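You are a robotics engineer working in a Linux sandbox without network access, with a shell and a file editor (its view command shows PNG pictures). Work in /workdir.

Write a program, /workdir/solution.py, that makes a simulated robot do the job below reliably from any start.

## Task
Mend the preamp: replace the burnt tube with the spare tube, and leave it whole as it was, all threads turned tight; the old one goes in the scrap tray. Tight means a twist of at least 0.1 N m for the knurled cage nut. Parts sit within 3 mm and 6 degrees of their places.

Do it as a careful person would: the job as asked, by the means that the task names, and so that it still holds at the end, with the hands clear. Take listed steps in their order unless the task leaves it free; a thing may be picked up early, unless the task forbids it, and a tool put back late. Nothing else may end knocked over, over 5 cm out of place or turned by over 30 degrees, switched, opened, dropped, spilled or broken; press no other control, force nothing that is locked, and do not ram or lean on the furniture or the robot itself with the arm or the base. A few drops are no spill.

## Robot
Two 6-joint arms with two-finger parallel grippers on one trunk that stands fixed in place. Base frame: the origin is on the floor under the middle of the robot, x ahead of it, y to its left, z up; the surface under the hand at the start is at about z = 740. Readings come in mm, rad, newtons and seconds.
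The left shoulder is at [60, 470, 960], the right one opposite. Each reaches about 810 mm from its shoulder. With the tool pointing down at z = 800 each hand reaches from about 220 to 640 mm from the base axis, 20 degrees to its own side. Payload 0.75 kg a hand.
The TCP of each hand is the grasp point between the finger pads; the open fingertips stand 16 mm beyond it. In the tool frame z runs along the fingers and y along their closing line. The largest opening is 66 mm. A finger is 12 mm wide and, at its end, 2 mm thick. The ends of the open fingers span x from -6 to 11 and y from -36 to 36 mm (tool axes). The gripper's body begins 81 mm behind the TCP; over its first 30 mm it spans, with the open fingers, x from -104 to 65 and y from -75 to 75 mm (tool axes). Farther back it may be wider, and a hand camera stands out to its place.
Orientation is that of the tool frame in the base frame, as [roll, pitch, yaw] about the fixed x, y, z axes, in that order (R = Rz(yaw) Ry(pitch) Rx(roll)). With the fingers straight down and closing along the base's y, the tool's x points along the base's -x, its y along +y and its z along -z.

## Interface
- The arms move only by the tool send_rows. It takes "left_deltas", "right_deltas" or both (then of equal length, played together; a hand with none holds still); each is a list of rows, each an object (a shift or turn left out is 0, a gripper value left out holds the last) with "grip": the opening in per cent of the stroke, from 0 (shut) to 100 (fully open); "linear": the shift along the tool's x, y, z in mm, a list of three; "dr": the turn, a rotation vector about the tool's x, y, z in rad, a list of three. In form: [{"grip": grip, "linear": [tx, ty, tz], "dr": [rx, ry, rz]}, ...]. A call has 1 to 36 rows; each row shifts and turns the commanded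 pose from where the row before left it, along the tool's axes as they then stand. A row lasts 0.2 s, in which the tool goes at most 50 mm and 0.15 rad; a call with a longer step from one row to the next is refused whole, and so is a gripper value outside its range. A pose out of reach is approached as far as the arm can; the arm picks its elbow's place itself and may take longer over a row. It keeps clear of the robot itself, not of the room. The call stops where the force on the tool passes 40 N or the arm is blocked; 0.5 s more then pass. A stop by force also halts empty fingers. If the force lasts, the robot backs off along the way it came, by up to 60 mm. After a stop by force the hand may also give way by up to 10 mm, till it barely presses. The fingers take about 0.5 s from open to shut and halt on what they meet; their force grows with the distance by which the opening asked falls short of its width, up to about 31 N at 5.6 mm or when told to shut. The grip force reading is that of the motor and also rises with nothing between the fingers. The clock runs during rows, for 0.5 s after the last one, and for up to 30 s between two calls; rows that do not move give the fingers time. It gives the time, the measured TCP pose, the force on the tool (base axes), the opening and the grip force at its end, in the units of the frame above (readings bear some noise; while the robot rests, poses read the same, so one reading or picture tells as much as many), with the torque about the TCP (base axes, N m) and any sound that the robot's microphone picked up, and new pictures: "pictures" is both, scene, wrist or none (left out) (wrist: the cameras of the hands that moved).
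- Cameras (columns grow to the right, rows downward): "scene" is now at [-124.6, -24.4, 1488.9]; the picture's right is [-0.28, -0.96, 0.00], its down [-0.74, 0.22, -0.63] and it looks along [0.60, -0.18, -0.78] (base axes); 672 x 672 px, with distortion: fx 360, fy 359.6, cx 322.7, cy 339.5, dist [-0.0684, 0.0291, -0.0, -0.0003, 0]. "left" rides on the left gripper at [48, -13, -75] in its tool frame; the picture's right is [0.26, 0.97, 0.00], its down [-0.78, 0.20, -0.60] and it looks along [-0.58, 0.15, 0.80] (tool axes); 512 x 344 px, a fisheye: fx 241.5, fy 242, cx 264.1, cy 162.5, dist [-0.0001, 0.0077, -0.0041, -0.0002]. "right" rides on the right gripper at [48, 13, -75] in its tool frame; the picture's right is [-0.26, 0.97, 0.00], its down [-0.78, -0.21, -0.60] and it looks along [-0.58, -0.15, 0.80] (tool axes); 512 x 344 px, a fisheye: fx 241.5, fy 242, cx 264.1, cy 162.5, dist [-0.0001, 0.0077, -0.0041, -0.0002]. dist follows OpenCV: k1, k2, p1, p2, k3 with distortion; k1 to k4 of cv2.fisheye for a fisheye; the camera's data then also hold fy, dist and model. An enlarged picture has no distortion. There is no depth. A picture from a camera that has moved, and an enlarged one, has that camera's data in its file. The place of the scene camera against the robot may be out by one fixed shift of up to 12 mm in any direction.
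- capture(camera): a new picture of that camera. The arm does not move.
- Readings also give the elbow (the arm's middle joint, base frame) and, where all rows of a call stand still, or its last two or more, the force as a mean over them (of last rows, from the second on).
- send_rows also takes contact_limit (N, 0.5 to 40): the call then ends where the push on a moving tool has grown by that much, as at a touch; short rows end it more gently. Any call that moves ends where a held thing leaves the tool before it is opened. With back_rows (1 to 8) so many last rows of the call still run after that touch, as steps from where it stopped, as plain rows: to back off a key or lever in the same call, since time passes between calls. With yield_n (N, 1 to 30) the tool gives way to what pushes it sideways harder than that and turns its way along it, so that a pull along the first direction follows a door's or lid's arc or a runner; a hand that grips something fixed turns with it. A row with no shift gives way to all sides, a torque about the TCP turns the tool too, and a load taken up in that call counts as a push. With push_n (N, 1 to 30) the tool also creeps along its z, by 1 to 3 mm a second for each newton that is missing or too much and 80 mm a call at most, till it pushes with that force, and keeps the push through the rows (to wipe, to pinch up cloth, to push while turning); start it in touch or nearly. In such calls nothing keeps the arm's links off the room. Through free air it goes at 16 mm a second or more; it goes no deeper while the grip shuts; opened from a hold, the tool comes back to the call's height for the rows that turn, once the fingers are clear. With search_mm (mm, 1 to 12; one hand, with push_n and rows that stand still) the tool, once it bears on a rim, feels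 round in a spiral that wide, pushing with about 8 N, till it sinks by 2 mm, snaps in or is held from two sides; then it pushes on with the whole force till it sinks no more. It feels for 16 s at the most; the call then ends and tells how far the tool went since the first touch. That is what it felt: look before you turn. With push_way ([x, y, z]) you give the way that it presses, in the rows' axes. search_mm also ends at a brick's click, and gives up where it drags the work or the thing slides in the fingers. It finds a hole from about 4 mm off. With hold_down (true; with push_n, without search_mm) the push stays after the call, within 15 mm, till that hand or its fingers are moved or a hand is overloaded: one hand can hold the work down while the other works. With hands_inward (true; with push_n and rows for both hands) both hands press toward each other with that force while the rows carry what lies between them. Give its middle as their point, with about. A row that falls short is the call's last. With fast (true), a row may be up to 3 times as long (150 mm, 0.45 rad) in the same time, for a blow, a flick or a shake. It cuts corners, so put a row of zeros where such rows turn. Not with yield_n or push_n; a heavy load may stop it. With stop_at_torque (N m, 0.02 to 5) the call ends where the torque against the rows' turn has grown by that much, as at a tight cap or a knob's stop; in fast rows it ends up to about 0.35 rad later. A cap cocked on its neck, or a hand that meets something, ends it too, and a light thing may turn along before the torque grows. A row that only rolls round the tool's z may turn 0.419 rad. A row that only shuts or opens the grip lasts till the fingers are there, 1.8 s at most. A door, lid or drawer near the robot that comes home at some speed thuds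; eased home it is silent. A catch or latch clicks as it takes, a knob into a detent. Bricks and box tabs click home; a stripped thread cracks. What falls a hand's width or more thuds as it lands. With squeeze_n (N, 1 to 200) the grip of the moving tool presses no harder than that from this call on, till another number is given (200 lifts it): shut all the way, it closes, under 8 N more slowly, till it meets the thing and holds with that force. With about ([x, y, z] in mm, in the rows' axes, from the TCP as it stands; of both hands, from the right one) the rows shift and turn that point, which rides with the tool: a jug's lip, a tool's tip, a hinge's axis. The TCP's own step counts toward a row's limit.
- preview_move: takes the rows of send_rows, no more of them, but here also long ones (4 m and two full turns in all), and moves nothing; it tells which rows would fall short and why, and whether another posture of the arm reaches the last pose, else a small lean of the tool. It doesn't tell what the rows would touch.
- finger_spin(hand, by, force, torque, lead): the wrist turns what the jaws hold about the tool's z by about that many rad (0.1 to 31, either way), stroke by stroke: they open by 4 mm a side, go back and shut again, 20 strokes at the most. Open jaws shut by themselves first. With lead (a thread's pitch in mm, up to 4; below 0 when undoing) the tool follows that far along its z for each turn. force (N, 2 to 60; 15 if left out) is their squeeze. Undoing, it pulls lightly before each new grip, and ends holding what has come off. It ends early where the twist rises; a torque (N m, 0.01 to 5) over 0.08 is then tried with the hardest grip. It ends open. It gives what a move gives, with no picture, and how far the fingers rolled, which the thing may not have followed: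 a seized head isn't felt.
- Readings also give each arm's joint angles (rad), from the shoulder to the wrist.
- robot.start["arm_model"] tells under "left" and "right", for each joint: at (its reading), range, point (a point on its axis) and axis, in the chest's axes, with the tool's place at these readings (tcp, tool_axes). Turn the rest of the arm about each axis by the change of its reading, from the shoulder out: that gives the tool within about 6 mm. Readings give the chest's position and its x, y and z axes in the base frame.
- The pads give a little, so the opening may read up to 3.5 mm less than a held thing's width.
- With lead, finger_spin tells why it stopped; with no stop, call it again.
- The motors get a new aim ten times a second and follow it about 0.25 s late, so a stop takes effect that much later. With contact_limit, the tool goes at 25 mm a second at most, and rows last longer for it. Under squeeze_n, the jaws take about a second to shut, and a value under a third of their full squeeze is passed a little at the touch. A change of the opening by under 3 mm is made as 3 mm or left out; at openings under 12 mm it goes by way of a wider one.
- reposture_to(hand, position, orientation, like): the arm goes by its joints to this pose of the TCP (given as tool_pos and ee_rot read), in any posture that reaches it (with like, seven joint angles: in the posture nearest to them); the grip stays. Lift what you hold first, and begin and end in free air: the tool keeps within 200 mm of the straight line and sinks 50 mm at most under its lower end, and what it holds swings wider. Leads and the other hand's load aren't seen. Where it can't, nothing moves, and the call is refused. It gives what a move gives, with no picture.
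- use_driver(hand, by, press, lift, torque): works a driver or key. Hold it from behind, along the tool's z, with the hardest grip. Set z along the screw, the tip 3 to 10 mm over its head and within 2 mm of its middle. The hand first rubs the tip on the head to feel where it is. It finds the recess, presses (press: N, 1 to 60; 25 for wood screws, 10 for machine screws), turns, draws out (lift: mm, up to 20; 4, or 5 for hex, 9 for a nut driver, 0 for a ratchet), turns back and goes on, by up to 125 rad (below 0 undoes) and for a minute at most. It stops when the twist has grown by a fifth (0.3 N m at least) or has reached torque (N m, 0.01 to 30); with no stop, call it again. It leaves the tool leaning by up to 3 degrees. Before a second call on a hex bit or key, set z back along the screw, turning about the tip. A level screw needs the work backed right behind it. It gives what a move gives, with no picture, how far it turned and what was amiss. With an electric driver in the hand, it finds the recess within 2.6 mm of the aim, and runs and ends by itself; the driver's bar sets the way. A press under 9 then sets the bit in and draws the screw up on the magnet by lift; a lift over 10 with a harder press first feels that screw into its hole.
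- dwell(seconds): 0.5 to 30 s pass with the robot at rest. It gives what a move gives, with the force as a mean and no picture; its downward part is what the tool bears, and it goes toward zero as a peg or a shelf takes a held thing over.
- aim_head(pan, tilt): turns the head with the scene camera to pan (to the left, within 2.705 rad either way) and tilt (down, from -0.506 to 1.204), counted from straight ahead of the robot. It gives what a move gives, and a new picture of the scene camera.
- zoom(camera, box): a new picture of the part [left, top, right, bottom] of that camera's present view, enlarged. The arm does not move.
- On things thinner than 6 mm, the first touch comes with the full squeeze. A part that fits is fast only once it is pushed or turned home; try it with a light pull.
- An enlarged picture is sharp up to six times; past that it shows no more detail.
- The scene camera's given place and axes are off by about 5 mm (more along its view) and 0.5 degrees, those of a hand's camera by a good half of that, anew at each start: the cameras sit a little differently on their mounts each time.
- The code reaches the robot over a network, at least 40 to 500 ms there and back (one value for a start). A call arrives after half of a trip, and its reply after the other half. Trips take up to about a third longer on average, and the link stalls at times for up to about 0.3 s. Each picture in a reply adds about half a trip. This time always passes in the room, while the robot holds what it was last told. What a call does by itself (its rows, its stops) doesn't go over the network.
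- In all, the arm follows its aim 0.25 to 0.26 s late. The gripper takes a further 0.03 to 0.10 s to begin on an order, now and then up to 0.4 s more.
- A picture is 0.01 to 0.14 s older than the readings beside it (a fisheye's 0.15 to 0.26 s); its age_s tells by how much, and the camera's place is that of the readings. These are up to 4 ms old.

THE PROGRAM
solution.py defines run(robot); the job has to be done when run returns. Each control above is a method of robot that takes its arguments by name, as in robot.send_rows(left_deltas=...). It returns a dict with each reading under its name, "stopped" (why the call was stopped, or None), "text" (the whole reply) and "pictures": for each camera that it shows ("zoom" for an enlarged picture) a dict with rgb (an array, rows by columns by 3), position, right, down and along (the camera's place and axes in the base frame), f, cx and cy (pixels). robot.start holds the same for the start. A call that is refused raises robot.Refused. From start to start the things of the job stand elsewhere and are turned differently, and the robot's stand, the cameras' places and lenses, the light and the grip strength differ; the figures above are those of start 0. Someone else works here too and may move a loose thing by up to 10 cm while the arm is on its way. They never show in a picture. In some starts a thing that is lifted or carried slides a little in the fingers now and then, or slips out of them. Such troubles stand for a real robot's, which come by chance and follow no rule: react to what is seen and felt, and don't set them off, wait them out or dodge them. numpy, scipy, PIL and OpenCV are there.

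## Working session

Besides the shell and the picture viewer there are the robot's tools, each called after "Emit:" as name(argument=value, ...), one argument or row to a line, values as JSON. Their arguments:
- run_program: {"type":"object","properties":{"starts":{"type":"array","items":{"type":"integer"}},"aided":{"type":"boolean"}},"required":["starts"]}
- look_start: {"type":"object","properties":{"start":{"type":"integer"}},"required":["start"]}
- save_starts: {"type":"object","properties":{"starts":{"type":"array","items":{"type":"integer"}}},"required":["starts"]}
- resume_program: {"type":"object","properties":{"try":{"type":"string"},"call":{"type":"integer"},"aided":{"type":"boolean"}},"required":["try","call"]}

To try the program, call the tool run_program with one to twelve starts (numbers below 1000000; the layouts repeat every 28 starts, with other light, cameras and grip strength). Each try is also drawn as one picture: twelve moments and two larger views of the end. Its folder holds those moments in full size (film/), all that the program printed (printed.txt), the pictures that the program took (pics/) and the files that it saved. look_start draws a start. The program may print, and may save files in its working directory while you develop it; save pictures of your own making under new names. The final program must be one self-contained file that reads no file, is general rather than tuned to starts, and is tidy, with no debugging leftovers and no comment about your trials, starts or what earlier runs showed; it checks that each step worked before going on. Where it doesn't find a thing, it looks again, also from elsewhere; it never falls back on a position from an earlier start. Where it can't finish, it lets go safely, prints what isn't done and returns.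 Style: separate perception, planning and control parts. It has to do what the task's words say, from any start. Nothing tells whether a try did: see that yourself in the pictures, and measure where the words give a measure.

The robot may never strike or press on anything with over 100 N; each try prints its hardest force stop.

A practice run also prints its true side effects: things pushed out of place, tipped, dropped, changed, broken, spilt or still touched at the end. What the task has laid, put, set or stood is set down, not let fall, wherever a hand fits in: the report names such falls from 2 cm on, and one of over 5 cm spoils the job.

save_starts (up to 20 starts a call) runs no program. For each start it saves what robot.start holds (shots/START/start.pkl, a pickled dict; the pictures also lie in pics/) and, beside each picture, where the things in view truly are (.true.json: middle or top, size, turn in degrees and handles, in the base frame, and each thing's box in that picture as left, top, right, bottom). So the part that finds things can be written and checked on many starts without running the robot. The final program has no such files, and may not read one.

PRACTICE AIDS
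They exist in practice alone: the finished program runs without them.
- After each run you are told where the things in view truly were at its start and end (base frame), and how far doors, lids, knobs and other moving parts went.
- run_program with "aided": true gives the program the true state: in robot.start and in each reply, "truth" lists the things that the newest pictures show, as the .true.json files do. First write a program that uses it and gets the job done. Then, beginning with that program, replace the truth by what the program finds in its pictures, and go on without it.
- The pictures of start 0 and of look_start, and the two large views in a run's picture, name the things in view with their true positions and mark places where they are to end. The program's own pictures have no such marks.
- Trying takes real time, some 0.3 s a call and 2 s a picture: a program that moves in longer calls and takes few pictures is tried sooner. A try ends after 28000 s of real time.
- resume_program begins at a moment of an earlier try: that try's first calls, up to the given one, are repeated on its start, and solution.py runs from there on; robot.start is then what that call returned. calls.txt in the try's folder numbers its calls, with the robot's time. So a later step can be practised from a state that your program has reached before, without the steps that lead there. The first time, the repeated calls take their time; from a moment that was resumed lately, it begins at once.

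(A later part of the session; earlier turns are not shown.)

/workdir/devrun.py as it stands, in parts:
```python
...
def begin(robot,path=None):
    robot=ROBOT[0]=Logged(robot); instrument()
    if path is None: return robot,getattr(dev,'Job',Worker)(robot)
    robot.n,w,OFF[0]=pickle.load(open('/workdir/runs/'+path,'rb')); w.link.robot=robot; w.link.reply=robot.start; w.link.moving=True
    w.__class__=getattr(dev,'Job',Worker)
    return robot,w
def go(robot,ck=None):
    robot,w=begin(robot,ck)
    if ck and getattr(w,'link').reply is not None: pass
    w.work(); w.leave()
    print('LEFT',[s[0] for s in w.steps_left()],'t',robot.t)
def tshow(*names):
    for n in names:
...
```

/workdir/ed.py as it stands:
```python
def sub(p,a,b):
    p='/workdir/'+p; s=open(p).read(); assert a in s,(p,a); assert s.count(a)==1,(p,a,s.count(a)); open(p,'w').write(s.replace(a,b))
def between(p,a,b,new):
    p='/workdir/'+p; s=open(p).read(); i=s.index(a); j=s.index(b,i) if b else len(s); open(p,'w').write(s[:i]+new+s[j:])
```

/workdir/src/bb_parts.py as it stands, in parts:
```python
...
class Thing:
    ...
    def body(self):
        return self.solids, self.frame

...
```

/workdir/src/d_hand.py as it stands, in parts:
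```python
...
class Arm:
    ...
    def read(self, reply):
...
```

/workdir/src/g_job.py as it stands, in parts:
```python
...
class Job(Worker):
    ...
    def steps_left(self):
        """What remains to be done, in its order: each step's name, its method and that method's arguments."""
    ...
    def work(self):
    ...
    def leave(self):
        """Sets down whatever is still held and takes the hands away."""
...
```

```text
  #235 t354 find_preamp False  yaw 0.00 offset [-2.2  -3.87  0.  ] fix [-5.1 -3.3  7. ] [ 0.2 -0.4 -0. ]
   fit#239 find_preamp n=1039 s=0.41 [-3.4 -1.  -0.5] [-0.   0.2 -0.5]
   fit#240 find_preamp n=1036 s=0.15 [-1.7  9.2 -4.9] [-0.1  0.3 -1.6]
   fit#241 find_preamp n=999 s=0.15 [-9.8 -0.6  6.3] [ 0.2  0.6 -0.8]
  #241 t358 find_preamp False  yaw 0.00 offset [-2.2  -3.87  0.  ] fix [-5.2 -3.3  6.9] [ 0.2 -0.4 -0. ]
   fit#245 find_preamp n=956 s=0.44 [-5.4  2.1  1. ] [-0.   0.1 -0.4]
   fit#246 find_preamp n=973 s=0.23 [ -5.9 -13.    1.3] [ 0.   0.1 -0.3]
   fit#247 find_preamp n=976 s=0.15 [-9.5 -7.4  5.1] [-0.1  0.5 -0.9]
  #247 t362 find_preamp False  yaw 0.00 offset [-2.2  -3.87  0.  ] fix [-5.1 -3.3  6.9] [ 0.2 -0.4 -0. ]
   fit#251 find_preamp n=913 s=0.40 [-4.4 -3.4 -1. ] [-0.   0.2 -0.5]
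   fit#252 find_preamp n=960 s=0.17 [-11.7  18.7   5.8] [ 0.4  0.6 -0.9]
   fit#253 find_preamp n=887 s=0.21 [-6.9 13.9  1.9] [-0.2  0.5 -1.6]
  #253 t367 find_preamp False  yaw 0.00 offset [-2.2  -3.87  0.  ] fix [-5.1 -3.3  6.7] [ 0.2 -0.4 -0. ]
Setback while trying to take the cage off: the preamp was not found.
===== leave
CHECKPOINT 253 call 253 t 366.8
LEFT ['take the cage off', 'take the clamp bar off', 'lay the burnt tube in the scrap tray', 'fit the spare tube', 'fit the clamp bar', 'fit the cage', 'screw the left nut tight', 'screw the right nut tight'] t 366.8

start 28: the program ran to its end; ended at 936 s after 539 calls; force stops 0; side effects: none; picture: runs/034_start28/film.png
truly, at the start (base frame, mm): clamp bar middle [357.0, -40.0, 868.0], turned -90.0 degrees; tube cage middle [357.0, -40.0, 841.0], turned -90.0 degrees; left tube middle [357.0, 7.0, 830.0], turned -90.0 degrees; spare tube middle [206.0, 57.0, 754.0], turned 8.0 degrees; right tube middle [357.0, -87.0, 830.0], turned -90.0 degrees; knurled cage nut middle [357.0, 48.0, 881.0], turned -90.0 degrees; knurled cage nut middle [357.0, -128.0, 881.0], turned -90.0 degrees; burnt tube middle [357.0, -40.0, 830.0], turned -90.0 degrees; scrap tray top [463.0, -255.0, 744.0], turned -96.0 degrees; tube preamp middle [395.0, -40.0, 811.0], turned -90.0 degrees; tube stand middle [429.0, 227.0, 749.0], turned -117.0 degrees; scrap tray middle [463.0, -255.0, 753.0], turned -96.0 degrees; preamp leaflet middle [670.0, 56.0, 873.0], turned -102.0 degrees
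truly, at the end (base frame, mm): clamp bar middle [355.0, -40.0, 868.0], turned -91.0 degrees; tube cage middle [355.0, -39.0, 841.0], turned -91.0 degrees; left tube middle [356.0, 7.0, 830.0], turned -90.0 degrees; spare tube middle [356.0, -40.0, 830.0], turned -126.0 degrees; right tube middle [355.0, -87.0, 830.0], turned -90.0 degrees; knurled cage nut middle [356.0, 48.0, 881.0], turned 170.0 degrees; knurled cage nut middle [355.0, -128.0, 881.0], turned -164.0 degrees; burnt tube middle [464.0, -256.0, 758.0], turned -14.0 degrees; scrap tray top [463.0, -255.0, 744.0], turned -96.0 degrees; purple t-shirt middle [392.0, 634.0, 766.0], its own corners (two of the hem, then the upper outer ends) [[410.0, 626.0, 741.0], [376.0, 685.0, 741.0], [354.0, 721.0, 745.0], [458.0, 561.0, 741.0]], the middle of its top edge [391.0, 749.0, 741.0], 24% lying open
.2 sq 33.5 pos [ 362.01 -126.67  893.44]
  #507 t884 roll 5.55 -> 2.79 open 29.2 T 0.05 pos [ 361.92 -126.55  895.11]
  #508 t885 settle [-0.3  0.6  0.2] [ 0.9 -0.6 -0.3]
  #509 t886 clasp open 18.4 sq 32.8 [right nut: est-true [-0.9  0.8 -0.4] tilt 0.0/0 yaw -1.1/71.0 true [355.0, -128.0, 883.0]]
  #510 t891 roll -5.61 -> -2.79 open 18.0 T -0.01 pos [ 362.51 -125.23  892.45]
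  #511 t895 roll 5.59 -> 2.79 open 29.0 T 0.06 pos [ 362.83 -124.26  893.26]
  #514 t898 settle [-0.4  0.1  0.1] [ 0.9 -0.4  0.3]
  #515 t900 clasp open 18.2 sq 33.0 [right nut: est-true [-0.9  0.8 -0.3] tilt 0.0/0 yaw -1.1/104.0 true [355.0, -128.0, 882.0]]
  #516 t902 roll -2.15 -> 0.65 open 18.0 T -0.03 pos [ 362.57 -124.84  892.45]
  #517 t904 wind 0.44 T 0.046 open 18.0 sq 32.6 pos [ 362.59 -124.82  892.45]
  #518 t905 wind 0.24 T 0.048 open 18.0 sq 33.3 pos [ 362.56 -124.93  892.5 ]
  #519 t906 wind 0.05 T 0.029 open 18.0 sq 32.9 pos [ 362.51 -124.88  892.49]
  #520 t908 wind -0.15 T 0.062 open 18.0 sq 33.1 pos [ 362.6  -124.92  892.57]
  #521 t909 wind -0.36 T 0.061 open 18.0 sq 33.3 pos [ 362.7  -124.82  892.26]
  #522 t910 wind -0.56 T 0.095 open 18.0 sq 33.1 pos [ 362.73 -124.86  892.35]
  #523 t912 wind -0.75 T 0.062 open 18.0 sq 32.9 pos [ 362.77 -124.87  892.37]
  #524 t913 wind -0.95 T 0.058 open 18.0 sq 32.7 pos [ 362.78 -124.96  892.37]
  #525 t914 wind -1.15 T 0.108 open 18.0 sq 33.3 pos [ 362.77 -124.98  892.38]
  #526 t916 wind -1.35 T 0.111 open 18.0 sq 32.8 pos [ 362.67 -124.96  892.38]
  #527 t917 wind -1.55 T 0.164 open 18.0 sq 32.6 pos [ 362.8  -125.01  892.41]
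  #528 t918 wind -1.73 T 0.288 open 18.0 sq 32.8 pos [ 362.7  -124.99  892.43]
  #529 t920 wind -1.94 T 0.328 open 18.4 sq 32.4 pos [ 362.24 -124.52  892.61]
  #530 t922 roll 1.00 -> -0.94 open 29.4 T 0.00 pos [ 361.78 -123.97  892.82]
  #532 t924 settle [-0.7 -0.1 -1.3] [ 0.5 -0.6  0.1]
  #533 t925 clasp open 18.8 sq 33.4 [right nut: est-true [-0.9  0.8  0. ] tilt 0.0/0 yaw -1.1/-163.0 true [355.0, -128.0, 881.0]]
  #534 t926 wind -1.05 T 0.061 open 18.4 sq 32.8 pos [ 364.43 -125.31  893.21]
  #535 t928 wind -1.16 T 0.142 open 18.2 sq 33.4 pos [ 364.69 -125.36  893.33]
  #536 t929 wind -1.26 T 0.250 open 18.4 sq 33.5 pos [ 364.8  -125.8   893.24]
  #538 t932 glide True miss [ 0.1  0.1 -2.3] [-0.2  0.3 -0.2] F [-2.  -1.1 -9.2]
===== leave
CHECKPOINT 538 call 538 t 932.1
  #539 t936 go right [ 250. -550. 1080.] miss [-2.2 -1.8 -4.4] [ 0.4  0.5 -0.1] q [-0.38 -0.48  1.96 -0.03  1.7  -0.42]
LEFT [] t 936.1

start 29: the program ran to its end; ended at 1264 s after 718 calls; force stops 2, the hardest at 40 N; side effects: none; picture: runs/034_start29/film.png
truly, at the start (base frame, mm): clamp bar middle [407.0, 60.0, 868.0], turned -90.0 degrees; tube cage middle [407.0, 60.0, 841.0], turned -90.0 degrees; left tube middle [407.0, 107.0, 830.0], turned -90.0 degrees; spare tube middle [347.0, 368.0, 754.0], turned -138.0 degrees; right tube middle [407.0, 13.0, 830.0], turned -90.0 degrees; knurled cage nut middle [407.0, 148.0, 881.0], turned -90.0 degrees; knurled cage nut middle [407.0, -28.0, 881.0], turned -90.0 degrees; burnt tube middle [407.0, 60.0, 830.0], turned -90.0 degrees; scrap tray top [455.0, -174.0, 744.0], turned -77.0 degrees; tube preamp middle [445.0, 60.0, 811.0], turned -90.0 degrees; scrap tray middle [455.0, -174.0, 753.0], turned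 -77.0 degrees; tube stand middle [418.0, 239.0, 749.0], turned -53.0 degrees
truly, at the end (base frame, mm): clamp bar middle [407.0, 60.0, 868.0], turned -90.0 degrees; tube cage middle [408.0, 60.0, 841.0], turned -90.0 degrees; left tube middle [407.0, 107.0, 830.0], turned -90.0 degrees; spare tube middle [407.0, 60.0, 830.0], turned 155.0 degrees; right tube middle [407.0, 13.0, 830.0], turned -90.0 degrees; knurled cage nut middle [407.0, 148.0, 881.0], turned 73.0 degrees; knurled cage nut middle [407.0, -28.0, 881.0], turned -21.0 degrees; burnt tube middle [456.0, -171.0, 758.0], turned -162.0 degrees; scrap tray top [455.0, -173.0, 744.0], turned -77.0 degrees; purple t-shirt middle [442.0, 734.0, 766.0], its own corners (two of the hem, then the upper outer ends) [[460.0, 726.0, 741.0], [426.0, 785.0, 741.0], [404.0, 821.0, 745.0], [508.0, 661.0, 741.0]], the middle of its top edge [442.0, 849.0, 741.0], 24% lying open
79 open 29.2 T 0.03 pos [403.9  -37.42 895.16]
  #680 t1196 settle [ 0.  -0.2 -1.4] [ 0.7 -0.6  0. ]
  #681 t1198 clasp open 18.7 sq 32.9 [right nut: est-true [-0.9  0.3  0.4] tilt 0.0/0 yaw -0.7/150.0 true [407.0, -28.0, 883.0]]
  #682 t1203 roll -5.60 -> -2.79 open 18.4 T 0.01 pos [404.   -37.43 895.08]
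  #683 t1207 roll 5.59 -> 2.79 open 29.2 T 0.04 pos [405.67 -36.82 897.94]
  #686 t1211 settle [-0.4  0.3 -0.5] [ 0.3 -0.9 -0.1]
  #687 t1212 clasp open 18.4 sq 32.5 [right nut: est-true [-0.9  0.3 -0.4] tilt 0.0/0 yaw -0.7/-174.0 true [407.0, -28.0, 883.0]]
  #688 t1216 roll -5.61 -> -2.79 open 18.0 T -0.02 pos [403.95 -38.25 893.32]
  #689 t1220 roll 5.59 -> 2.78 open 29.2 T -0.01 pos [404.86 -36.63 895.37]
  #696 t1229 settle [0.6 0.2 1.1] [ 1.  -0.7 -0.1]
  #697 t1230 clasp open 18.4 sq 32.9 [right nut: est-true [-0.9  0.3 -0.3] tilt 0.0/0 yaw -0.7/-140.0 true [407.0, -28.0, 882.0]]
  #698 t1232 roll -2.16 -> 0.65 open 18.4 T -0.01 pos [403.16 -37.04 891.02]
  #699 t1234 wind 0.45 T 0.078 open 18.4 sq 32.9 pos [403.41 -36.96 890.94]
  #700 t1235 wind 0.25 T 0.063 open 18.4 sq 33.3 pos [403.46 -37.25 891.01]
  #701 t1236 wind 0.05 T 0.066 open 18.4 sq 32.8 pos [403.64 -37.37 890.85]
  #702 t1238 wind -0.15 T 0.058 open 18.0 sq 33.1 pos [403.79 -37.45 890.82]
  #703 t1239 wind -0.35 T 0.087 open 18.0 sq 32.4 pos [403.98 -37.53 890.79]
  #704 t1240 wind -0.55 T 0.053 open 18.0 sq 33.1 pos [403.98 -37.69 891.  ]
  #705 t1242 wind -0.75 T 0.097 open 18.4 sq 32.9 pos [404.14 -37.79 890.86]
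  #706 t1243 wind -0.95 T 0.125 open 18.4 sq 33.0 pos [404.01 -37.92 890.69]
  #707 t1244 wind -1.14 T 0.207 open 18.4 sq 33.2 pos [404.15 -37.97 890.82]
  #708 t1246 wind -1.34 T 0.300 open 18.4 sq 33.2 pos [403.5  -38.14 890.9 ]
  #709 t1248 roll 1.00 -> -0.35 open 29.2 T 0.06 pos [404.69 -37.73 890.44]
  #711 t1250 settle [ 0.1 -0.5 -1. ] [-0.1 -0.   0.1]
  #712 t1252 clasp open 18.7 sq 33.0 [right nut: est-true [-0.9  0.3  0. ] tilt 0.0/0 yaw -0.7/-20.0 true [407.0, -28.0, 881.0]]
  #713 t1253 wind -0.45 T 0.122 open 18.7 sq 32.9 pos [404.43 -37.07 893.55]
  #714 t1254 wind -0.58 T 0.034 open 18.4 sq 32.8 pos [405.56 -36.79 893.29]
  #715 t1256 wind -0.68 T 0.304 open 18.4 sq 32.6 pos [406.13 -37.11 893.44]
  #717 t1259 glide True miss [-0.   0.1 -1.5] [0.1 0.2 0.1] F [-19.  -24.6  -6.3]
===== leave
CHECKPOINT 717 call 717 t 1258.8
  #718 t1264 go right [ 250. -550. 1080.] miss [ 1.6 -1.6 -1.1] [-0.1  0.3  0. ] q [-0.37 -0.51  1.99  0.04  1.63 -0.35]
LEFT [] t 1264.0

start 30: the program ran to its end; ended at 940 s after 517 calls; force stops 0; side effects: none; picture: runs/034_start30/film.png
truly, at the start (base frame, mm): clamp bar middle [457.0, 60.0, 868.0], turned -90.0 degrees; tube cage middle [457.0, 60.0, 841.0], turned -90.0 degrees; left tube middle [457.0, 107.0, 830.0], turned -90.0 degrees; spare tube middle [441.0, 367.0, 754.0], turned 161.0 degrees; right tube middle [457.0, 13.0, 830.0], turned -90.0 degrees; knurled cage nut middle [457.0, 148.0, 881.0], turned -90.0 degrees; knurled cage nut middle [457.0, -28.0, 881.0], turned -90.0 degrees; burnt tube middle [457.0, 60.0, 830.0], turned -90.0 degrees; scrap tray top [490.0, -153.0, 744.0], turned -123.0 degrees; tube stand middle [424.0, 235.0, 749.0], turned -60.0 degrees; scrap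 tray middle [490.0, -153.0, 753.0], turned -123.0 degrees; tube preamp middle [495.0, 60.0, 811.0], turned -90.0 degrees
truly, at the end (base frame, mm): clamp bar middle [456.0, 60.0, 868.0], turned -90.0 degrees; tube cage middle [456.0, 61.0, 841.0], turned -91.0 degrees; left tube middle [457.0, 107.0, 830.0], turned -91.0 degrees; spare tube middle [456.0, 60.0, 830.0], turned 154.0 degrees; right tube middle [456.0, 13.0, 830.0], turned -91.0 degrees; knurled cage nut middle [457.0, 148.0, 881.0], turned -19.0 degrees; knurled cage nut middle [455.0, -28.0, 881.0], turned 0.0 degrees; burnt tube middle [474.0, -171.0, 758.0], turned 147.0 degrees; scrap tray top [490.0, -153.0, 744.0], turned -123.0 degrees; purple t-shirt middle [492.0, 734.0, 766.0], its own corners (two of the hem, then the upper outer ends) [[510.0, 726.0, 741.0], [476.0, 785.0, 741.0], [454.0, 821.0, 745.0], [558.0, 661.0, 741.0]], the middle of its top edge [492.0, 849.0, 741.0], 24% lying open
 sq 25.5 pos [456.59 -21.46 897.59]
  #475 t869 wind -2.36 T 0.046 open 18.3 sq 24.9 pos [456.58 -21.53 897.52]
  #476 t870 wind -2.57 T 0.066 open 18.3 sq 24.8 pos [456.63 -21.66 897.5 ]
  #477 t872 wind -2.77 T 0.042 open 18.3 sq 25.4 pos [456.68 -21.71 897.46]
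  #478 t876 roll 5.57 -> 2.79 open 29.1 T 0.01 pos [454.77 -17.72 902.72]
  #484 t883 settle [-0.2 -0.6 -1.5] [ 0.2 -0.1 -0.3]
  #485 t884 clasp open 19.2 sq 25.1 [right nut: est-true [-0.2 -0.3 -0.5] tilt 0.0/0 yaw -0.4/-135.0 true [456.0, -27.0, 883.0]]
  #486 t889 roll -5.61 -> -2.79 open 18.3 T -0.04 pos [456.43 -21.43 894.85]
  #487 t893 roll 5.59 -> 2.79 open 29.1 T -0.01 pos [455.71 -21.52 894.33]
  #493 t901 settle [-0.1  0.5  0.3] [-0.3  0.2 -0.1]
  #494 t902 clasp open 18.6 sq 24.5 [right nut: est-true [-0.2 -0.3 -0.3] tilt 0.0/0 yaw -0.4/-112.0 true [456.0, -27.0, 882.0]]
  #495 t905 roll -2.12 -> 0.69 open 18.6 T -0.08 pos [455.83 -20.26 893.99]
  #496 t906 wind 0.48 T 0.080 open 18.6 sq 25.3 pos [455.95 -20.49 894.22]
  #497 t908 wind 0.29 T 0.048 open 18.3 sq 25.2 pos [456.24 -20.68 894.47]
  #498 t909 wind 0.08 T 0.073 open 18.3 sq 25.2 pos [456.26 -20.98 894.56]
  #499 t911 wind -0.11 T 0.085 open 18.3 sq 25.6 pos [456.48 -21.11 894.58]
  #500 t912 wind -0.31 T 0.114 open 18.3 sq 24.6 pos [456.48 -21.39 894.59]
  #501 t913 wind -0.51 T 0.100 open 18.6 sq 25.4 pos [456.39 -21.6  894.65]
  #502 t915 wind -0.71 T 0.080 open 18.6 sq 25.4 pos [456.34 -21.66 894.55]
  #503 t916 wind -0.91 T 0.088 open 18.6 sq 25.2 pos [456.21 -21.75 894.55]
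  #504 t918 wind -1.11 T 0.167 open 18.6 sq 24.6 pos [456.23 -21.83 894.53]
  #505 t919 wind -1.31 T 0.200 open 18.6 sq 24.6 pos [456.09 -21.77 894.87]
  #506 t920 wind -1.50 T 0.283 open 18.9 sq 24.9 pos [455.59 -21.61 894.87]
  #507 t922 roll 1.00 -> -0.51 open 28.8 T 0.04 pos [454.04 -22.49 895.89]
  #510 t926 settle [0.2 0.6 0.3] [-0.4  0.5  0.1]
  #511 t928 clasp open 19.2 sq 24.6 [right nut: est-true [0.8 0.7 0. ] tilt 0.0/0 yaw -0.4/1.0 true [455.0, -28.0, 881.0]]
  #512 t929 wind -0.61 T 0.067 open 19.2 sq 24.6 pos [456.45 -21.64 891.87]
  #513 t930 wind -0.73 T 0.140 open 18.9 sq 25.1 pos [456.27 -21.82 891.96]
  #514 t932 wind -0.85 T 0.301 open 18.9 sq 25.0 pos [456.21 -21.75 891.9 ]
  #516 t935 glide True miss [-0.3 -0.4  1.4] [ 0.1 -0.1 -0.1] F [12.4 11.7 -2.1]
===== leave
CHECKPOINT 516 call 516 t 934.9
  #517 t940 go right [ 250. -550. 1080.] miss [ 0.7 -1.2 -0.7] [ 0.   0.7 -0.1] q [-0.45 -0.47  1.98  0.07  1.66 -0.46]
LEFT [] t 940.0

start 31: the program ran to its end; ended at 537 s after 317 calls; force stops 0; side effects: none; picture: runs/034_start31/film.png
truly, at the start (base frame, mm): clamp bar middle [457.0, 60.0, 868.0], turned -90.0 degrees; tube cage middle [457.0, 60.0, 841.0], turned -90.0 degrees; left tube middle [457.0, 107.0, 830.0], turned -90.0 degrees; spare tube middle [347.0, 63.0, 754.0], turned -9.0 degrees; right tube middle [457.0, 13.0, 830.0], turned -90.0 degrees; knurled cage nut middle [457.0, 148.0, 881.0], turned -90.0 degrees; knurled cage nut middle [457.0, -28.0, 881.0], turned -90.0 degrees; burnt tube middle [457.0, 60.0, 830.0], turned -90.0 degrees; scrap tray top [424.0, -205.0, 744.0], turned -52.0 degrees; scrap tray middle [424.0, -205.0, 753.0], turned -52.0 degrees; tube stand middle [298.0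, 246.0, 749.0], turned -87.0 degrees; tube preamp middle [495.0, 60.0, 811.0], turned -90.0 degrees
truly, at the end (base frame, mm): clamp bar middle [498.0, 59.0, 794.0], turned -88.0 degrees; tube cage middle [411.0, 523.0, 790.0], turned 180.0 degrees; left tube middle [457.0, 107.0, 830.0], turned -90.0 degrees; spare tube middle [348.0, 63.0, 754.0], turned -8.0 degrees; right tube middle [457.0, 13.0, 830.0], turned -90.0 degrees; knurled cage nut middle [501.0, 285.0, 746.0], turned -142.0 degrees; knurled cage nut middle [320.0, -100.0, 746.0], turned -91.0 degrees; burnt tube middle [457.0, 60.0, 830.0], turned -90.0 degrees; scrap tray top [424.0, -205.0, 744.0], turned -52.0 degrees; purple t-shirt middle [492.0, 734.0, 766.0], its own corners (two of the hem, then the upper outer ends) [[510.0, 726.0, 741.0], [476.0, 785.0, 741.0], [454.0, 821.0, 745.0], [558.0, 661.0, 741.0]], the middle of its top edge [492.0, 849.0, 741.0], 24% lying open
466.6
  #274 t472 go left [ 250.  550. 1080.] miss [-2.7  0.5 -2.4] [-0.1  0.4 -0. ] q [-0.4  -0.45  1.94  0.03  1.69 -0.5 ]
   fit#278 find_preamp n=917 s=0.64 [ 2.2 -2.4 -0. ] [-0.   0.   0.4]
  #278 t474 find_preamp True [458.18  57.4  740.  ] yaw 0.36 offset [ 1.1  -2.43  0.  ] fix [-2.6 -5.3  1.3] [ 0.4 -0.2 -0. ]
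===== remove clamp bar
CHECKPOINT 278 call 278 t 474.1
   fit#280 lay_by_picture n=100 s=0.13 [ 2.8 -2.5  0.4] [-0.4 -0.3  2.9]
  #280 t474 search clamp bar False 
  #282 t481 go left [366. 192. 975.] miss [2.4 0.1 0.3] [ 0.4 -0.  -0.2] q [ 0.71  0.21  1.59  0.03  1.38 -0.18]
  #284 t482 search clamp bar False 
  #286 t488 go left [490. 148. 967.] miss [-1.4  3.1  2.8] [-0.2 -0.4 -0.1] q [ 0.73  0.45  1.31 -0.3   1.1  -2.4 ]
  #288 t489 search clamp bar False 
  #290 t496 go left [ 250.  550. 1080.] miss [-3.4 -0.1 -3.3] [-0.1  0.5  0.5] q [-0.4  -0.45  1.94  0.03  1.69 -0.51]
  #291 t501 go right [366. -81. 979.] miss [0.7 2.3 0.4] [-0.1 -0.4  0.4] q [0.91 0.49 1.15 0.01 1.49 0.14]
   fit#294 lay_by_picture n=112 s=0.34 [-3.9  4.9 -0.4] [ 0.2  0.1 -3.3]
   fit#295 lay_by_picture n=112 s=0.38 [ 1.4  5.3 -1. ] [ 0.8  0.6 -3.1]
  #295 t502 search clamp bar False 
  #297 t506 go right [ 477. -151.  943.] miss [-0.7 -1.6 -0. ] [ 0.3 -0.3  0.1] q [ 0.64  0.35  1.55  0.08  0.8  -0.18]
  #299 t507 search clamp bar False 
  #301 t512 go right [ 250. -550. 1080.] miss [0.4 0.1 1.5] [-0.   0.6 -0.6] q [-0.4  -0.51  2.    0.    1.64 -0.4 ]
  #302 t515 go left [270. 172. 967.] miss [-1.8 -1.6  1.5] [ 0.2 -0.1 -0. ] q [0.76 0.26 1.62 0.32 1.63 0.61]
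  #304 t516 search clamp bar False 
  #306 t520 go left [421. 428. 967.] miss [ 0.2  1.  -0.2] [-0.4 -0.1  0.5] q [-0.05  0.29  1.56  0.3   1.66  0.59]
  #308 t521 search clamp bar False 
  #310 t524 go left [548. 440. 967.] miss [-0.1  0.4  3.4] [ 0.  -0.4  0.1] q [-0.12  0.54  1.17  0.46  1.54  1.3 ]
  #312 t526 search clamp bar False 
  #314 t530 go left [241.   8. 967.] miss [-1.5 -0.3 -0.4] [ 0.4  0.2 -0.3] q [1.   0.4  1.38 0.47 1.31 1.57]
  #316 t532 search clamp bar False 
Setback while trying to take the clamp bar off: the clamp bar was not found.
===== leave
CHECKPOINT 316 call 316 t 531.6
  #317 t537 go left [ 250.  550. 1080.] miss [-0.5  2.9 -2.2] [-0.2  0.3 -0.1] q [-0.39 -0.46  1.95  0.02  1.69 -0.49]
LEFT ['take the clamp bar off', 'lay the burnt tube in the scrap tray', 'fit the spare tube', 'fit the clamp bar', 'fit the cage', 'screw the left nut tight', 'screw the right nut tight'] t 536.6

start 33: the program ran to its end; ended at 1041 s after 623 calls; force stops 1, the hardest at 40 N; side effects: none; picture: runs/034_start33/film.png
truly, at the start (base frame, mm): clamp bar middle [407.0, 60.0, 868.0], turned -90.0 degrees; tube cage middle [407.0, 60.0, 841.0], turned -90.0 degrees; left tube middle [407.0, 107.0, 830.0], turned -90.0 degrees; spare tube middle [298.0, 188.0, 754.0], turned -137.0 degrees; right tube middle [407.0, 13.0, 830.0], turned -90.0 degrees; knurled cage nut middle [407.0, 148.0, 881.0], turned -90.0 degrees; knurled cage nut middle [407.0, -28.0, 881.0], turned -90.0 degrees; burnt tube middle [407.0, 60.0, 830.0], turned -90.0 degrees; scrap tray top [410.0, -167.0, 744.0], turned -86.0 degrees; tube preamp middle [445.0, 60.0, 811.0], turned -90.0 degrees; tube stand middle [421.0, 244.0, 749.0], turned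 -77.0 degrees; scrap tray middle [410.0, -167.0, 753.0], turned -86.0 degrees; preamp leaflet middle [678.0, 165.0, 873.0], turned -91.0 degrees
truly, at the end (base frame, mm): clamp bar middle [406.0, 61.0, 868.0], turned -90.0 degrees; tube cage middle [407.0, 61.0, 841.0], turned -90.0 degrees; left tube middle [407.0, 108.0, 830.0], turned -90.0 degrees; spare tube middle [407.0, 61.0, 830.0], turned 153.0 degrees; right tube middle [406.0, 14.0, 830.0], turned -90.0 degrees; knurled cage nut middle [407.0, 149.0, 881.0], turned 0.0 degrees; knurled cage nut middle [406.0, -27.0, 881.0], turned 5.0 degrees; burnt tube middle [406.0, -167.0, 758.0], turned -175.0 degrees; scrap tray top [410.0, -167.0, 744.0], turned -86.0 degrees; purple t-shirt middle [442.0, 734.0, 766.0], its own corners (two of the hem, then the upper outer ends) [[460.0, 726.0, 741.0], [426.0, 785.0, 741.0], [404.0, 821.0, 745.0], [508.0, 661.0, 741.0]], the middle of its top edge [442.0, 849.0, 741.0], 24% lying open
-27.6  895.62]
  #590 t987 roll 5.59 -> 2.79 open 28.8 T -0.01 pos [411.46 -29.1  891.42]
  #592 t989 settle [0.2 0.5 1.3] [-0.2  0.1 -0.2]
  #593 t990 clasp open 18.8 sq 32.7 [right nut: est-true [ 0.6 -0.  -0.5] tilt 0.0/0 yaw 0.2/-134.0 true [406.0, -27.0, 883.0]]
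  #594 t996 roll -5.60 -> -2.79 open 18.8 T 0.01 pos [412.86 -27.55 890.67]
  #595 t1000 roll 5.59 -> 2.79 open 28.8 T 0.02 pos [413.78 -27.   892.98]
  #597 t1002 settle [-0.2  0.1 -1.2] [-0.1  0.3  0.2]
  #598 t1004 clasp open 18.7 sq 33.5 [right nut: est-true [ 0.6  1.  -0.4] tilt 0.0/0 yaw 0.2/-94.0 true [406.0, -28.0, 882.0]]
  #599 t1006 roll -2.06 -> 0.75 open 18.7 T -0.07 pos [411.66 -28.43 893.37]
  #600 t1007 wind 0.54 T 0.043 open 18.7 sq 32.7 pos [411.63 -28.4  893.39]
  #601 t1008 wind 0.34 T 0.017 open 18.7 sq 33.1 pos [411.64 -28.26 893.4 ]
  #602 t1010 wind 0.14 T 0.045 open 18.7 sq 32.9 pos [411.74 -28.27 893.33]
  #603 t1011 wind -0.06 T 0.057 open 18.7 sq 33.4 pos [411.75 -28.07 893.34]
  #604 t1012 wind -0.26 T 0.049 open 18.7 sq 33.1 pos [411.76 -28.   893.32]
  #605 t1014 wind -0.46 T 0.093 open 18.7 sq 33.5 pos [411.86 -27.9  893.36]
  #606 t1015 wind -0.66 T 0.054 open 18.7 sq 32.6 pos [411.83 -27.82 893.26]
  #607 t1016 wind -0.86 T 0.052 open 18.7 sq 33.2 pos [411.93 -27.73 893.29]
  #608 t1017 wind -1.06 T 0.095 open 18.7 sq 32.9 pos [412.1  -27.68 893.23]
  #609 t1019 wind -1.26 T 0.090 open 18.7 sq 33.1 pos [412.27 -27.62 893.28]
  #610 t1020 wind -1.46 T 0.076 open 18.5 sq 33.1 pos [412.92 -28.11 893.15]
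  #611 t1021 wind -1.65 T 0.153 open 18.1 sq 33.3 pos [412.87 -28.19 893.12]
  #612 t1023 wind -1.85 T 0.233 open 18.0 sq 32.9 pos [412.64 -28.19 893.23]
  #613 t1024 wind -2.04 T 0.337 open 18.1 sq 33.5 pos [412.63 -27.92 893.3 ]
  #614 t1026 roll 1.00 -> -1.05 open 29.1 T -0.08 pos [412.89 -26.89 897.16]
  #616 t1028 settle [ 0.7 -0.4  0.3] [ 0.1 -0.  -0. ]
  #617 t1029 clasp open 18.8 sq 32.0 [right nut: est-true [ 0.6 -0.   0. ] tilt 0.0/0 yaw 0.2/5.0 true [406.0, -27.0, 881.0]]
  #618 t1031 wind -1.15 T 0.164 open 18.7 sq 33.2 pos [413.9  -28.09 892.02]
  #619 t1032 wind -1.27 T 0.059 open 18.3 sq 33.1 pos [414.55 -28.67 892.26]
  #620 t1033 wind -1.38 T 0.261 open 18.1 sq 32.7 pos [415.01 -29.13 892.37]
  #622 t1036 glide True miss [0.3 0.6 0.9] [ 0.5 -0.4  0. ] F [ 2.4  3.1 -7.1]
===== leave
CHECKPOINT 622 call 622 t 1036.3
  #623 t1041 go right [ 250. -550. 1080.] miss [1.7 0.5 1.1] [-0.5  0.7 -0. ] q [-0.38 -0.51  2.   -0.05  1.67 -0.48]
LEFT [] t 1041.3

start 34: the program ran to its end; ended at 1039 s after 633 calls; force stops 1, the hardest at 40 N; side effects: none; picture: runs/034_start34/film.png
truly, at the start (base frame, mm): clamp bar middle [457.0, -40.0, 868.0], turned -90.0 degrees; tube cage middle [457.0, -40.0, 841.0], turned -90.0 degrees; left tube middle [457.0, 7.0, 830.0], turned -90.0 degrees; spare tube middle [301.0, -60.0, 754.0], turned -73.0 degrees; right tube middle [457.0, -87.0, 830.0], turned -90.0 degrees; knurled cage nut middle [457.0, 48.0, 881.0], turned -90.0 degrees; knurled cage nut middle [457.0, -128.0, 881.0], turned -90.0 degrees; burnt tube middle [457.0, -40.0, 830.0], turned -90.0 degrees; scrap tray top [430.0, -237.0, 744.0], turned -85.0 degrees; scrap tray middle [430.0, -237.0, 753.0], turned -85.0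 degrees; tube preamp middle [495.0, -40.0, 811.0], turned -90.0 degrees; tube stand middle [430.0, 232.0, 749.0], turned -105.0 degrees; preamp leaflet middle [742.0, -154.0, 873.0], turned -96.0 degrees
truly, at the end (base frame, mm): clamp bar middle [459.0, -38.0, 868.0], turned -91.0 degrees; tube cage middle [458.0, -39.0, 841.0], turned -90.0 degrees; left tube middle [459.0, 9.0, 830.0], turned -91.0 degrees; spare tube middle [458.0, -38.0, 830.0], turned 157.0 degrees; right tube middle [458.0, -85.0, 830.0], turned -91.0 degrees; knurled cage nut middle [459.0, 50.0, 881.0], turned 72.0 degrees; knurled cage nut middle [457.0, -126.0, 881.0], turned -37.0 degrees; burnt tube middle [436.0, -227.0, 758.0], turned -3.0 degrees; scrap tray top [430.0, -237.0, 744.0], turned -85.0 degrees; purple t-shirt middle [492.0, 634.0, 766.0], its own corners (two of the hem, then the upper outer ends) [[510.0, 626.0, 741.0], [476.0, 685.0, 741.0], [454.0, 721.0, 745.0], [558.0, 561.0, 741.0]], the middle of its top edge [492.0, 749.0, 741.0], 24% lying open
 sq 32.9 pos [ 455.81 -133.33  892.36]
  #602 t991 wind -2.02 T 0.043 open 18.0 sq 33.0 pos [ 455.8  -133.4   892.35]
  #603 t992 wind -2.22 T 0.043 open 18.0 sq 33.1 pos [ 456.06 -133.45  892.23]
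  #604 t993 wind -2.41 T 0.069 open 18.0 sq 33.4 pos [ 456.04 -133.55  892.22]
  #605 t995 wind -2.62 T 0.086 open 18.0 sq 33.2 pos [ 455.98 -133.56  892.23]
  #606 t999 roll 5.42 -> 2.79 open 28.8 T 0.05 pos [ 455.86 -133.76  891.15]
  #606 t999 settle [-0.1 -0.4  1.1] [-0.7  0.9  0.3]
  #607 t1000 clasp open 18.8 sq 32.8 [right nut: est-true [-0.  -0.6 -0.3] tilt 0.0/0 yaw -1.1/-110.0 true [457.0, -126.0, 882.0]]
  #608 t1003 roll -2.26 -> 0.56 open 18.8 T -0.06 pos [ 455.33 -133.88  890.91]
  #609 t1004 wind 0.36 T 0.052 open 18.8 sq 33.0 pos [ 455.04 -133.81  890.95]
  #610 t1006 wind 0.15 T 0.026 open 18.8 sq 32.6 pos [ 455.17 -133.62  890.89]
  #611 t1007 wind -0.04 T 0.107 open 18.8 sq 32.9 pos [ 455.11 -133.53  890.87]
  #612 t1008 wind -0.24 T 0.028 open 18.8 sq 33.2 pos [ 454.99 -133.52  890.94]
  #613 t1010 wind -0.44 T 0.107 open 18.8 sq 33.1 pos [ 455.13 -133.34  890.88]
  #614 t1011 wind -0.64 T 0.131 open 18.8 sq 33.1 pos [ 455.07 -133.31  891.04]
  #615 t1012 wind -0.84 T 0.070 open 18.8 sq 33.6 pos [ 455.13 -133.18  891.  ]
  #616 t1014 wind -1.04 T 0.054 open 18.8 sq 33.4 pos [ 455.28 -133.06  890.94]
  #617 t1015 wind -1.24 T 0.119 open 18.8 sq 32.7 pos [ 455.25 -133.07  890.97]
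  #618 t1016 wind -1.44 T 0.090 open 18.8 sq 32.8 pos [ 455.46 -132.91  890.92]
  #619 t1017 wind -1.64 T 0.143 open 18.8 sq 33.2 pos [ 455.42 -133.03  890.99]
  #620 t1019 wind -1.83 T 0.197 open 18.8 sq 32.8 pos [ 455.54 -132.99  891.05]
  #621 t1020 wind -2.03 T 0.273 open 18.8 sq 32.7 pos [ 455.55 -133.05  891.13]
  #622 t1022 roll 1.00 -> -1.03 open 28.8 T -0.02 pos [ 454.96 -132.5   890.78]
  #626 t1026 settle [ 0.2 -0.2  0.9] [-0.4  0.3 -0.1]
  #627 t1028 clasp open 18.4 sq 33.1 [right nut: est-true [-0.  -0.6  0. ] tilt 0.0/0 yaw -1.1/-28.0 true [457.0, -126.0, 881.0]]
  #628 t1029 wind -1.13 T 0.078 open 18.0 sq 33.7 pos [ 457.79 -134.23  891.95]
  #629 t1030 wind -1.24 T 0.236 open 18.0 sq 32.7 pos [ 457.9  -134.51  891.75]
  #630 t1032 wind -1.36 T 0.337 open 18.0 sq 33.1 pos [ 457.74 -134.8   891.85]
  #632 t1035 glide True miss [-1.3 -0.1 -0.6] [0.1 0.3 0. ] F [-0.4 -1.1 -7.8]
===== leave
CHECKPOINT 632 call 632 t 1034.8
  #633 t1039 go right [ 250. -550. 1080.] miss [-1.7  0.8 -2.2] [-0.2  0.5  0.1] q [-0.32 -0.49  1.97 -0.08  1.66 -0.4 ]
LEFT [] t 1039.3
```

```bash
cd /workdir; cat > /tmp/e.py <<'EOF'
import sys; sys.path.insert(0,'/workdir')
from ed import *
sub('devrun.py','''def go(robot,ck=None):
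    robot,w=begin(robot,ck)
    if ck and getattr(w,'link').reply is not None: pass
    w.work(); w.leave()
    print('LEFT',[s[0] for s in w.steps_left()],'t',robot.t)
''','''def go(robot,ck=None,body=None):
    out=sys.stdout; sys.stdout=open('log.txt','w',buffering=1)
    try:
        robot,w=begin(robot,ck)
        if body: body(robot,w)
        else: w.work(); w.leave()
    except BaseException:
        traceback.print_exc(file=sys.stdout); print('CRASH',traceback.format_exc()[-600:],file=out)
    sys.stdout.close(); sys.stdout=out
    print(*[l[24:90] for l in open('log.txt').read().split('\\n') if l.startswith('Setback')][:6],sep='\\n')
    print('LEFT',len(w.steps_left()))
''')
EOF
python /tmp/e.py; for s in 8 9 10 12 13 28 29 30 31 33 34; do echo "--- $s"; grep -E "Setback|stopped|heard" runs/034_start$s/printed.txt | cut -c1-170 | head -14; done
```

```text
--- 8
   #232 send_rows: None ['heard: pop']
   #278 send_rows: None ['heard: snap']
   #312 send_rows: stopped in row 3 (left hand): it sank and bears again, or is held from two sides; the commanded pose is now the measured one ['the left tool went since
   #328 send_rows: stopped in row 3 (left hand): the force on the tool passed its limit at 40 N (the readings are from after the stop); the commanded pose is now the meas
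   #337 send_rows: stopped in row 3 (left hand): it sank and bears again, or is held from two sides; the commanded pose is now the measured one ['the left tool went since
   #379 send_rows: stopped in row 3 (left hand): it sank and bears again, or is held from two sides; the commanded pose is now the measured one ['the left tool went since
   #521 send_rows: stopped in row 18 (left hand): the torque grew by the amount asked; the commanded pose is now the measured one []
   #534 send_rows: stopped in row 8 (left hand): the torque grew by the amount asked; the commanded pose is now the measured one []
   #561 send_rows: stopped in row 14 (left hand): the torque grew by the amount asked; the commanded pose is now the measured one []
Setback while trying to screw the right nut tight: the right nut is not between the fingers.
--- 9
   #204 send_rows: None ['heard: pop']
   #251 send_rows: None ['heard: snap']
   #285 send_rows: stopped in row 3 (left hand): it sank and bears again, or is held from two sides; the commanded pose is now the measured one ['the left tool went since
--- 10
   #220 send_rows: None ['heard: pop']
   #262 send_rows: None ['heard: snap']
   #331 send_rows: stopped in row 3 (left hand): it sank and bears again, or is held from two sides; the commanded pose is now the measured one ['the left tool went since
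--- 12
   #216 send_rows: None ['heard: pop']
   #279 send_rows: None ['heard: snap']
   #314 send_rows: stopped in row 3 (left hand): it sank and bears again, or is held from two sides; the commanded pose is now the measured one ['the left tool went since
   #332 send_rows: stopped in row 3 (left hand): it sank and bears again, or is held from two sides; the commanded pose is now the measured one ['the left tool went since
--- 13
   #179 send_rows: stopped in row 9 (left hand): the held thing left the tool; the commanded pose is now the measured one []
Setback while trying to take the cage off: the cage has slipped out of the fingers.
Setback while trying to take the cage off: the preamp was not found.
Setback while trying to take the cage off: the preamp was not found.
Setback while trying to take the cage off: the preamp was not found.
--- 28
   #214 send_rows: None ['heard: pop']
   #281 send_rows: None ['heard: snap']
   #314 send_rows: stopped in row 3 (left hand): it sank and bears again, or is held from two sides; the commanded pose is now the measured one ['the left tool went since
   #498 send_rows: stopped in row 13 (right hand): the torque grew by the amount asked; the commanded pose is now the measured one []
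--- 29
   #288 send_rows: None ['heard: pop']
   #358 send_rows: stopped in row 3 (left hand): it sank and bears again, or is held from two sides; the commanded pose is now the measured one ['the left tool went since
   #361 send_rows: None ['heard: snap']
   #454 send_rows: stopped in row 3 (left hand): it sank and bears again, or is held from two sides; the commanded pose is now the measured one ['the left tool went since
   #631 send_rows: stopped in row 3 (right hand): the force on the tool passed its limit at 40 N (the readings are from after the stop); the commanded pose is now the mea
   #632 send_rows: stopped in row 3 (right hand): the force on the tool passed its limit at 40 N (the readings are from after the stop); the commanded pose is now the mea
   #650 send_rows: stopped in row 4 (right hand): the torque grew by the amount asked; the commanded pose is now the measured one []
--- 30
   #211 send_rows: None ['heard: pop']
   #253 send_rows: None ['heard: snap']
   #321 send_rows: stopped in row 3 (left hand): it sank and bears again, or is held from two sides; the commanded pose is now the measured one ['the left tool went since
   #468 send_rows: stopped in row 13 (right hand): the torque grew by the amount asked; the commanded pose is now the measured one []
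--- 31
   #185 send_rows: stopped in row 6 (left hand): the held thing left the tool; the commanded pose is now the measured one []
Setback while trying to take the clamp bar off: the clamp bar has slipped out of the fingers.
Setback while trying to take the clamp bar off: the clamp bar was not found.
Setback while trying to take the clamp bar off: the clamp bar was not found.
Setback while trying to take the clamp bar off: the clamp bar was not found.
--- 33
   #230 send_rows: None ['heard: pop']
Setback while trying to fit the spare tube: the spare tube is not where it was.
Setback while trying to fit the spare tube: the spare tube is not where it was.
   #328 send_rows: None ['heard: snap']
   #359 send_rows: stopped in row 3 (left hand): it sank and bears again, or is held from two sides; the commanded pose is now the measured one ['the left tool went since
   #444 send_rows: stopped in row 19 (left hand): the torque grew by the amount asked; the commanded pose is now the measured one []
   #561 send_rows: stopped in row 3 (right hand): the force on the tool passed its limit at 40 N (the readings are from after the stop); the commanded pose is now the mea
--- 34
   #218 send_rows: None ['heard: pop']
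   #263 send_rows: None ['heard: snap']
   #380 send_rows: stopped in row 7 (left hand): the torque grew by the amount asked; the commanded pose is now the measured one []
   #383 send_rows: stopped in row 3 (left hand): the held thing left the tool; the commanded pose is now the measured one []
Setback while trying to screw the left nut tight: the left nut has slipped out of the fingers.
   #425 send_rows: stopped in row 21 (left hand): the torque grew by the amount asked; the commanded pose is now the measured one []
   #438 send_rows: stopped in row 8 (left hand): the force on the tool passed its limit at 40 N (the readings are from after the stop); the commanded pose is now the meas
   #583 send_rows: stopped in row 6 (right hand): the torque grew by the amount asked; the commanded pose is now the measured one []
```

```bash
cd /workdir; cat > l.sh <<'EOF'
#!/bin/bash
# l.sh RUN from to [pattern to drop]
f=$(ls runs/$1*/log.txt 2>/dev/null || ls runs/$1*/printed.txt)
awk -v a=$2 -v b=$3 '{ if (match($0,/#[0-9]+/)) n=substr($0,RSTART+1,RLENGTH-1)+0; if (n>=a && n<=b) print }' $f | grep -vE "CHECKPOINT|${4:-zzzz}" | sed 's/; the commanded pose is now the measured one//; s/ (the readings are from after the stop)//; s/  */ /g' | cut -c1-${W:-200}
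EOF
chmod +x l.sh; ./l.sh 034_start13 168 186; echo; ./l.sh 034_start31 174 200; echo; ./l.sh 034_start34 372 400
```

```text
 #168 t294 plan_carry cage l 2.4: [455. 111. 891.] lean 20 az 90 camup e1.3 r0.3 -> [475. 611. 840.] lean 20 az -0 camup e1.3 r-0.1
 #170 t300 go left [455. 111. 946.] miss [-1.2 0. -0.4] [-0.3 -0.1 0. ] q [0.64 0.52 1.24 0.25 1.21 2.09]
 fit#172 register n=484 s=0.81 [-0.8 -0.2 -0.1] [ 0. 0. -0.1]
 #173 t302 glide True miss [ 0.6 -1.2 0.7] [-0.3 0. -0.2] F [ 3.3 -2.1 5.6]
 fit#175 register n=403 s=0.80 [-0.5 -0.1 0.2] [-0. -0. 0.]
 #176 t306 glide True miss [ 0.4 -0.9 0. ] [ 0.1 0. -0.1] F [ 3.2 -2.4 6.3]
 #177 t307 settle [0.5 0.1 0.9] [ 0.5 -0. 0.1]
 #178 t308 clasp open 13.7 sq 29.1 [cage: est-true [-0.1 -1.1 0.2] tilt 0.0/0 yaw -0.2/-90.0 true [457.0, 111.0, 841.0]]
 #179 send_rows: stopped in row 9 (left hand): the held thing left the tool []
Setback while trying to take the cage off: the cage has slipped out of the fingers.
===== recover
 #181 t316 go left [ 250. 550. 1080.] miss [ 0.4 0.3 -1.1] [ 0.1 0.7 -0.2] q [-0.39 -0.49 1.97 -0.04 1.68 -0.41]
 fit#185 find_preamp n=1040 s=0.42 [-5.9 -1.6 0.1] [-0. 0.1 -0.4]
 fit#186 find_preamp n=1062 s=0.17 [-12.7 10.3 6.1] [ 0. 0.4 -1.3]

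 fit#175 register n=364 s=0.82 [ 0.3 -0.2 -0.1] [-0.1 0.1 -0. ]
 #176 t322 glide True miss [1.6 0.2 1.5] [-0.2 -0.4 0.2] F [ 1.8 -2.6 6.1]
 fit#178 register n=374 s=0.81 [-0.6 -0.1 -0. ] [-0. 0. -0.]
 #179 t325 glide True miss [-0.7 0.7 0.7] [ 0.2 0.1 -0.2] F [ 4.3 -3.7 6.4]
 #180 t326 settle [-0.5 0.1 1.1] [ 0.4 -0.2 -0.2]
 #181 t327 clasp open 23.0 sq 26.1 [clamp bar: est-true [-0.1 -0. -0.5] tilt 0.0/0 yaw 0.3/-90.0 true [457.0, 60.0, 868.0]]
 #182 t329 glide True miss [0.9 0.6 0.9] [-0.2 -0.1 0.2] F [-1.2 0.6 -8.7]
 fit#184 fitted n=201 s=0.76 [ 0.1 -0.1 -0.6] [ 0.3 -0.5 -0.2]
 #184 t330 measure_hold True open 23.0 [clamp bar: est-true [-0.8 0.2 -1.6] tilt 0.6/1 yaw -0.2/-90.0 true [457.0, 59.0, 915.0]]
 #185 send_rows: stopped in row 6 (left hand): the held thing left the tool []
Setback while trying to take the clamp bar off: the clamp bar has slipped out of the fingers.
===== recover
 #187 t339 go left [ 250. 550. 1080.] miss [-0.4 0.7 -0. ] [ 0.1 0.4 -0. ] q [-0.41 -0.46 1.96 0.03 1.68 -0.51]
 fit#191 find_preamp n=917 s=0.64 [ 2.2 -2.2 -0.3] [-0.1 -0. 0.4]
 #191 t341 find_preamp True [458.19 57.41 740. ] yaw 0.36 offset [ 1.1 -2.43 0. ] fix [-2.6 -5. 1.3] [ 0.4 -0.2 -0. ]
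===== remove clamp bar
 fit#193 lay_by_picture n=101 s=0.14 [ 2.8 -2.7 0.3] [-0.3 -0.4 3.1]
 fit#194 lay_by_picture n=83 s=0.13 [-5.3 -0.7 -0.3] [0.2 0.3 1.2]
 #194 t341 search clamp bar False 
 #196 t349 go left [366. 192. 975.] miss [0.5 0.3 0.4] [ 0.1 -0.2 -0.2] q [ 0.71 0.22 1.57 0.03 1.39 -0.18]
 #198 t350 search clamp bar False 
 #200 t356 go left [490. 148. 967.] miss [1.4 0.5 1.1] [ 0.2 -0.3 -0.1] q [ 0.73 0.43 1.34 -0.3 1.09 -2.4 ]

 #377 t619 settle [0.1 0.2 2.2] [-0.4 -0.4 0. ]
 #378 t620 glide True miss [-0.2 0.1 -1.7] [ 0.4 0.3 -0.2] F [ 20.1 -22.5 5.3]
 #379 t622 press [-0. -0. -5.] -> 1.7 open 18.0 F [-3.3 4.1 7.1]
 #380 send_rows: stopped in row 7 (left hand): the torque grew by the amount asked []
 #380 t624 roll -5.60 -> 1.76 open 18.4 T 0.04 pos [456.66 41.15 895.5 ]
 #381 t626 press [0. 0. 3.] -> 0.4 open 18.4 F [ -8.7 8.1 -26.8]
 #382 t627 press [0. 0. 4.5] -> 7.4 open 18.0 F [-15.8 14.6 -26.3]
 #383 send_rows: stopped in row 3 (left hand): the held thing left the tool []
Setback while trying to screw the left nut tight: the left nut has slipped out of the fingers.
===== recover
 #385 t635 go left [ 250. 550. 1080.] miss [-0.1 0.1 -2.8] [0. 0.4 0.2] q [-0.4 -0.5 1.98 -0.03 1.69 -0.44]
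 fit#389 find_preamp n=817 s=0.73 [-1.6 -2.7 -0.5] [-0.2 -0. -1.4]
 #389 t638 find_preamp True [458.41 -45.96 740. ] yaw -1.36 offset [-0.42 -7.16 0. ] fix [-0.1 -7.5 7.1] [ 0.6 -0. -0. ]
 fit#390 find_on_seat n=58 s=0.92 [-0.1 -0.3 -1.3] [ 0.2 0.6 -0. ]
 #390 t638 find_on_seat left nut True [left nut: est-true [1.9 0.2 1. ] tilt 0.0/0 yaw -1.4/-160.0 true [459.0, 49.0, 886.0]]
===== fasten left nut
 #392 t647 go left [459. 43. 950.] miss [ 1.9 -0.3 1.9] [-0. -0.7 -0.1] q [ 0.82 0.8 0.7 -0.03 1.53 -2.8 ]
 fit#394 register n=472 s=0.76 [ 0. 0. -0.3] [ 0. 0. -0.]
 #395 t651 glide True miss [-0.5 0.6 0.9] [0.2 0.1 0.2] F [ 2.2 -3. 4.9]
 fit#397 register n=361 s=0.85 [-0.3 -0.1 -0. ] [-0. 0. -0.]
 #398 t654 glide True miss [ 1. -0.5 3.3] [-0.4 -0.1 0.2] F [ 4.9 -3.8 4.8]
 #400 t656 settle [ 0.7 0.3 -0.3] [-0.1 0. 0. ]
 #400 t656 settle [ 0.7 0.3 -0.3] [-0.1 0. 0. ]
```

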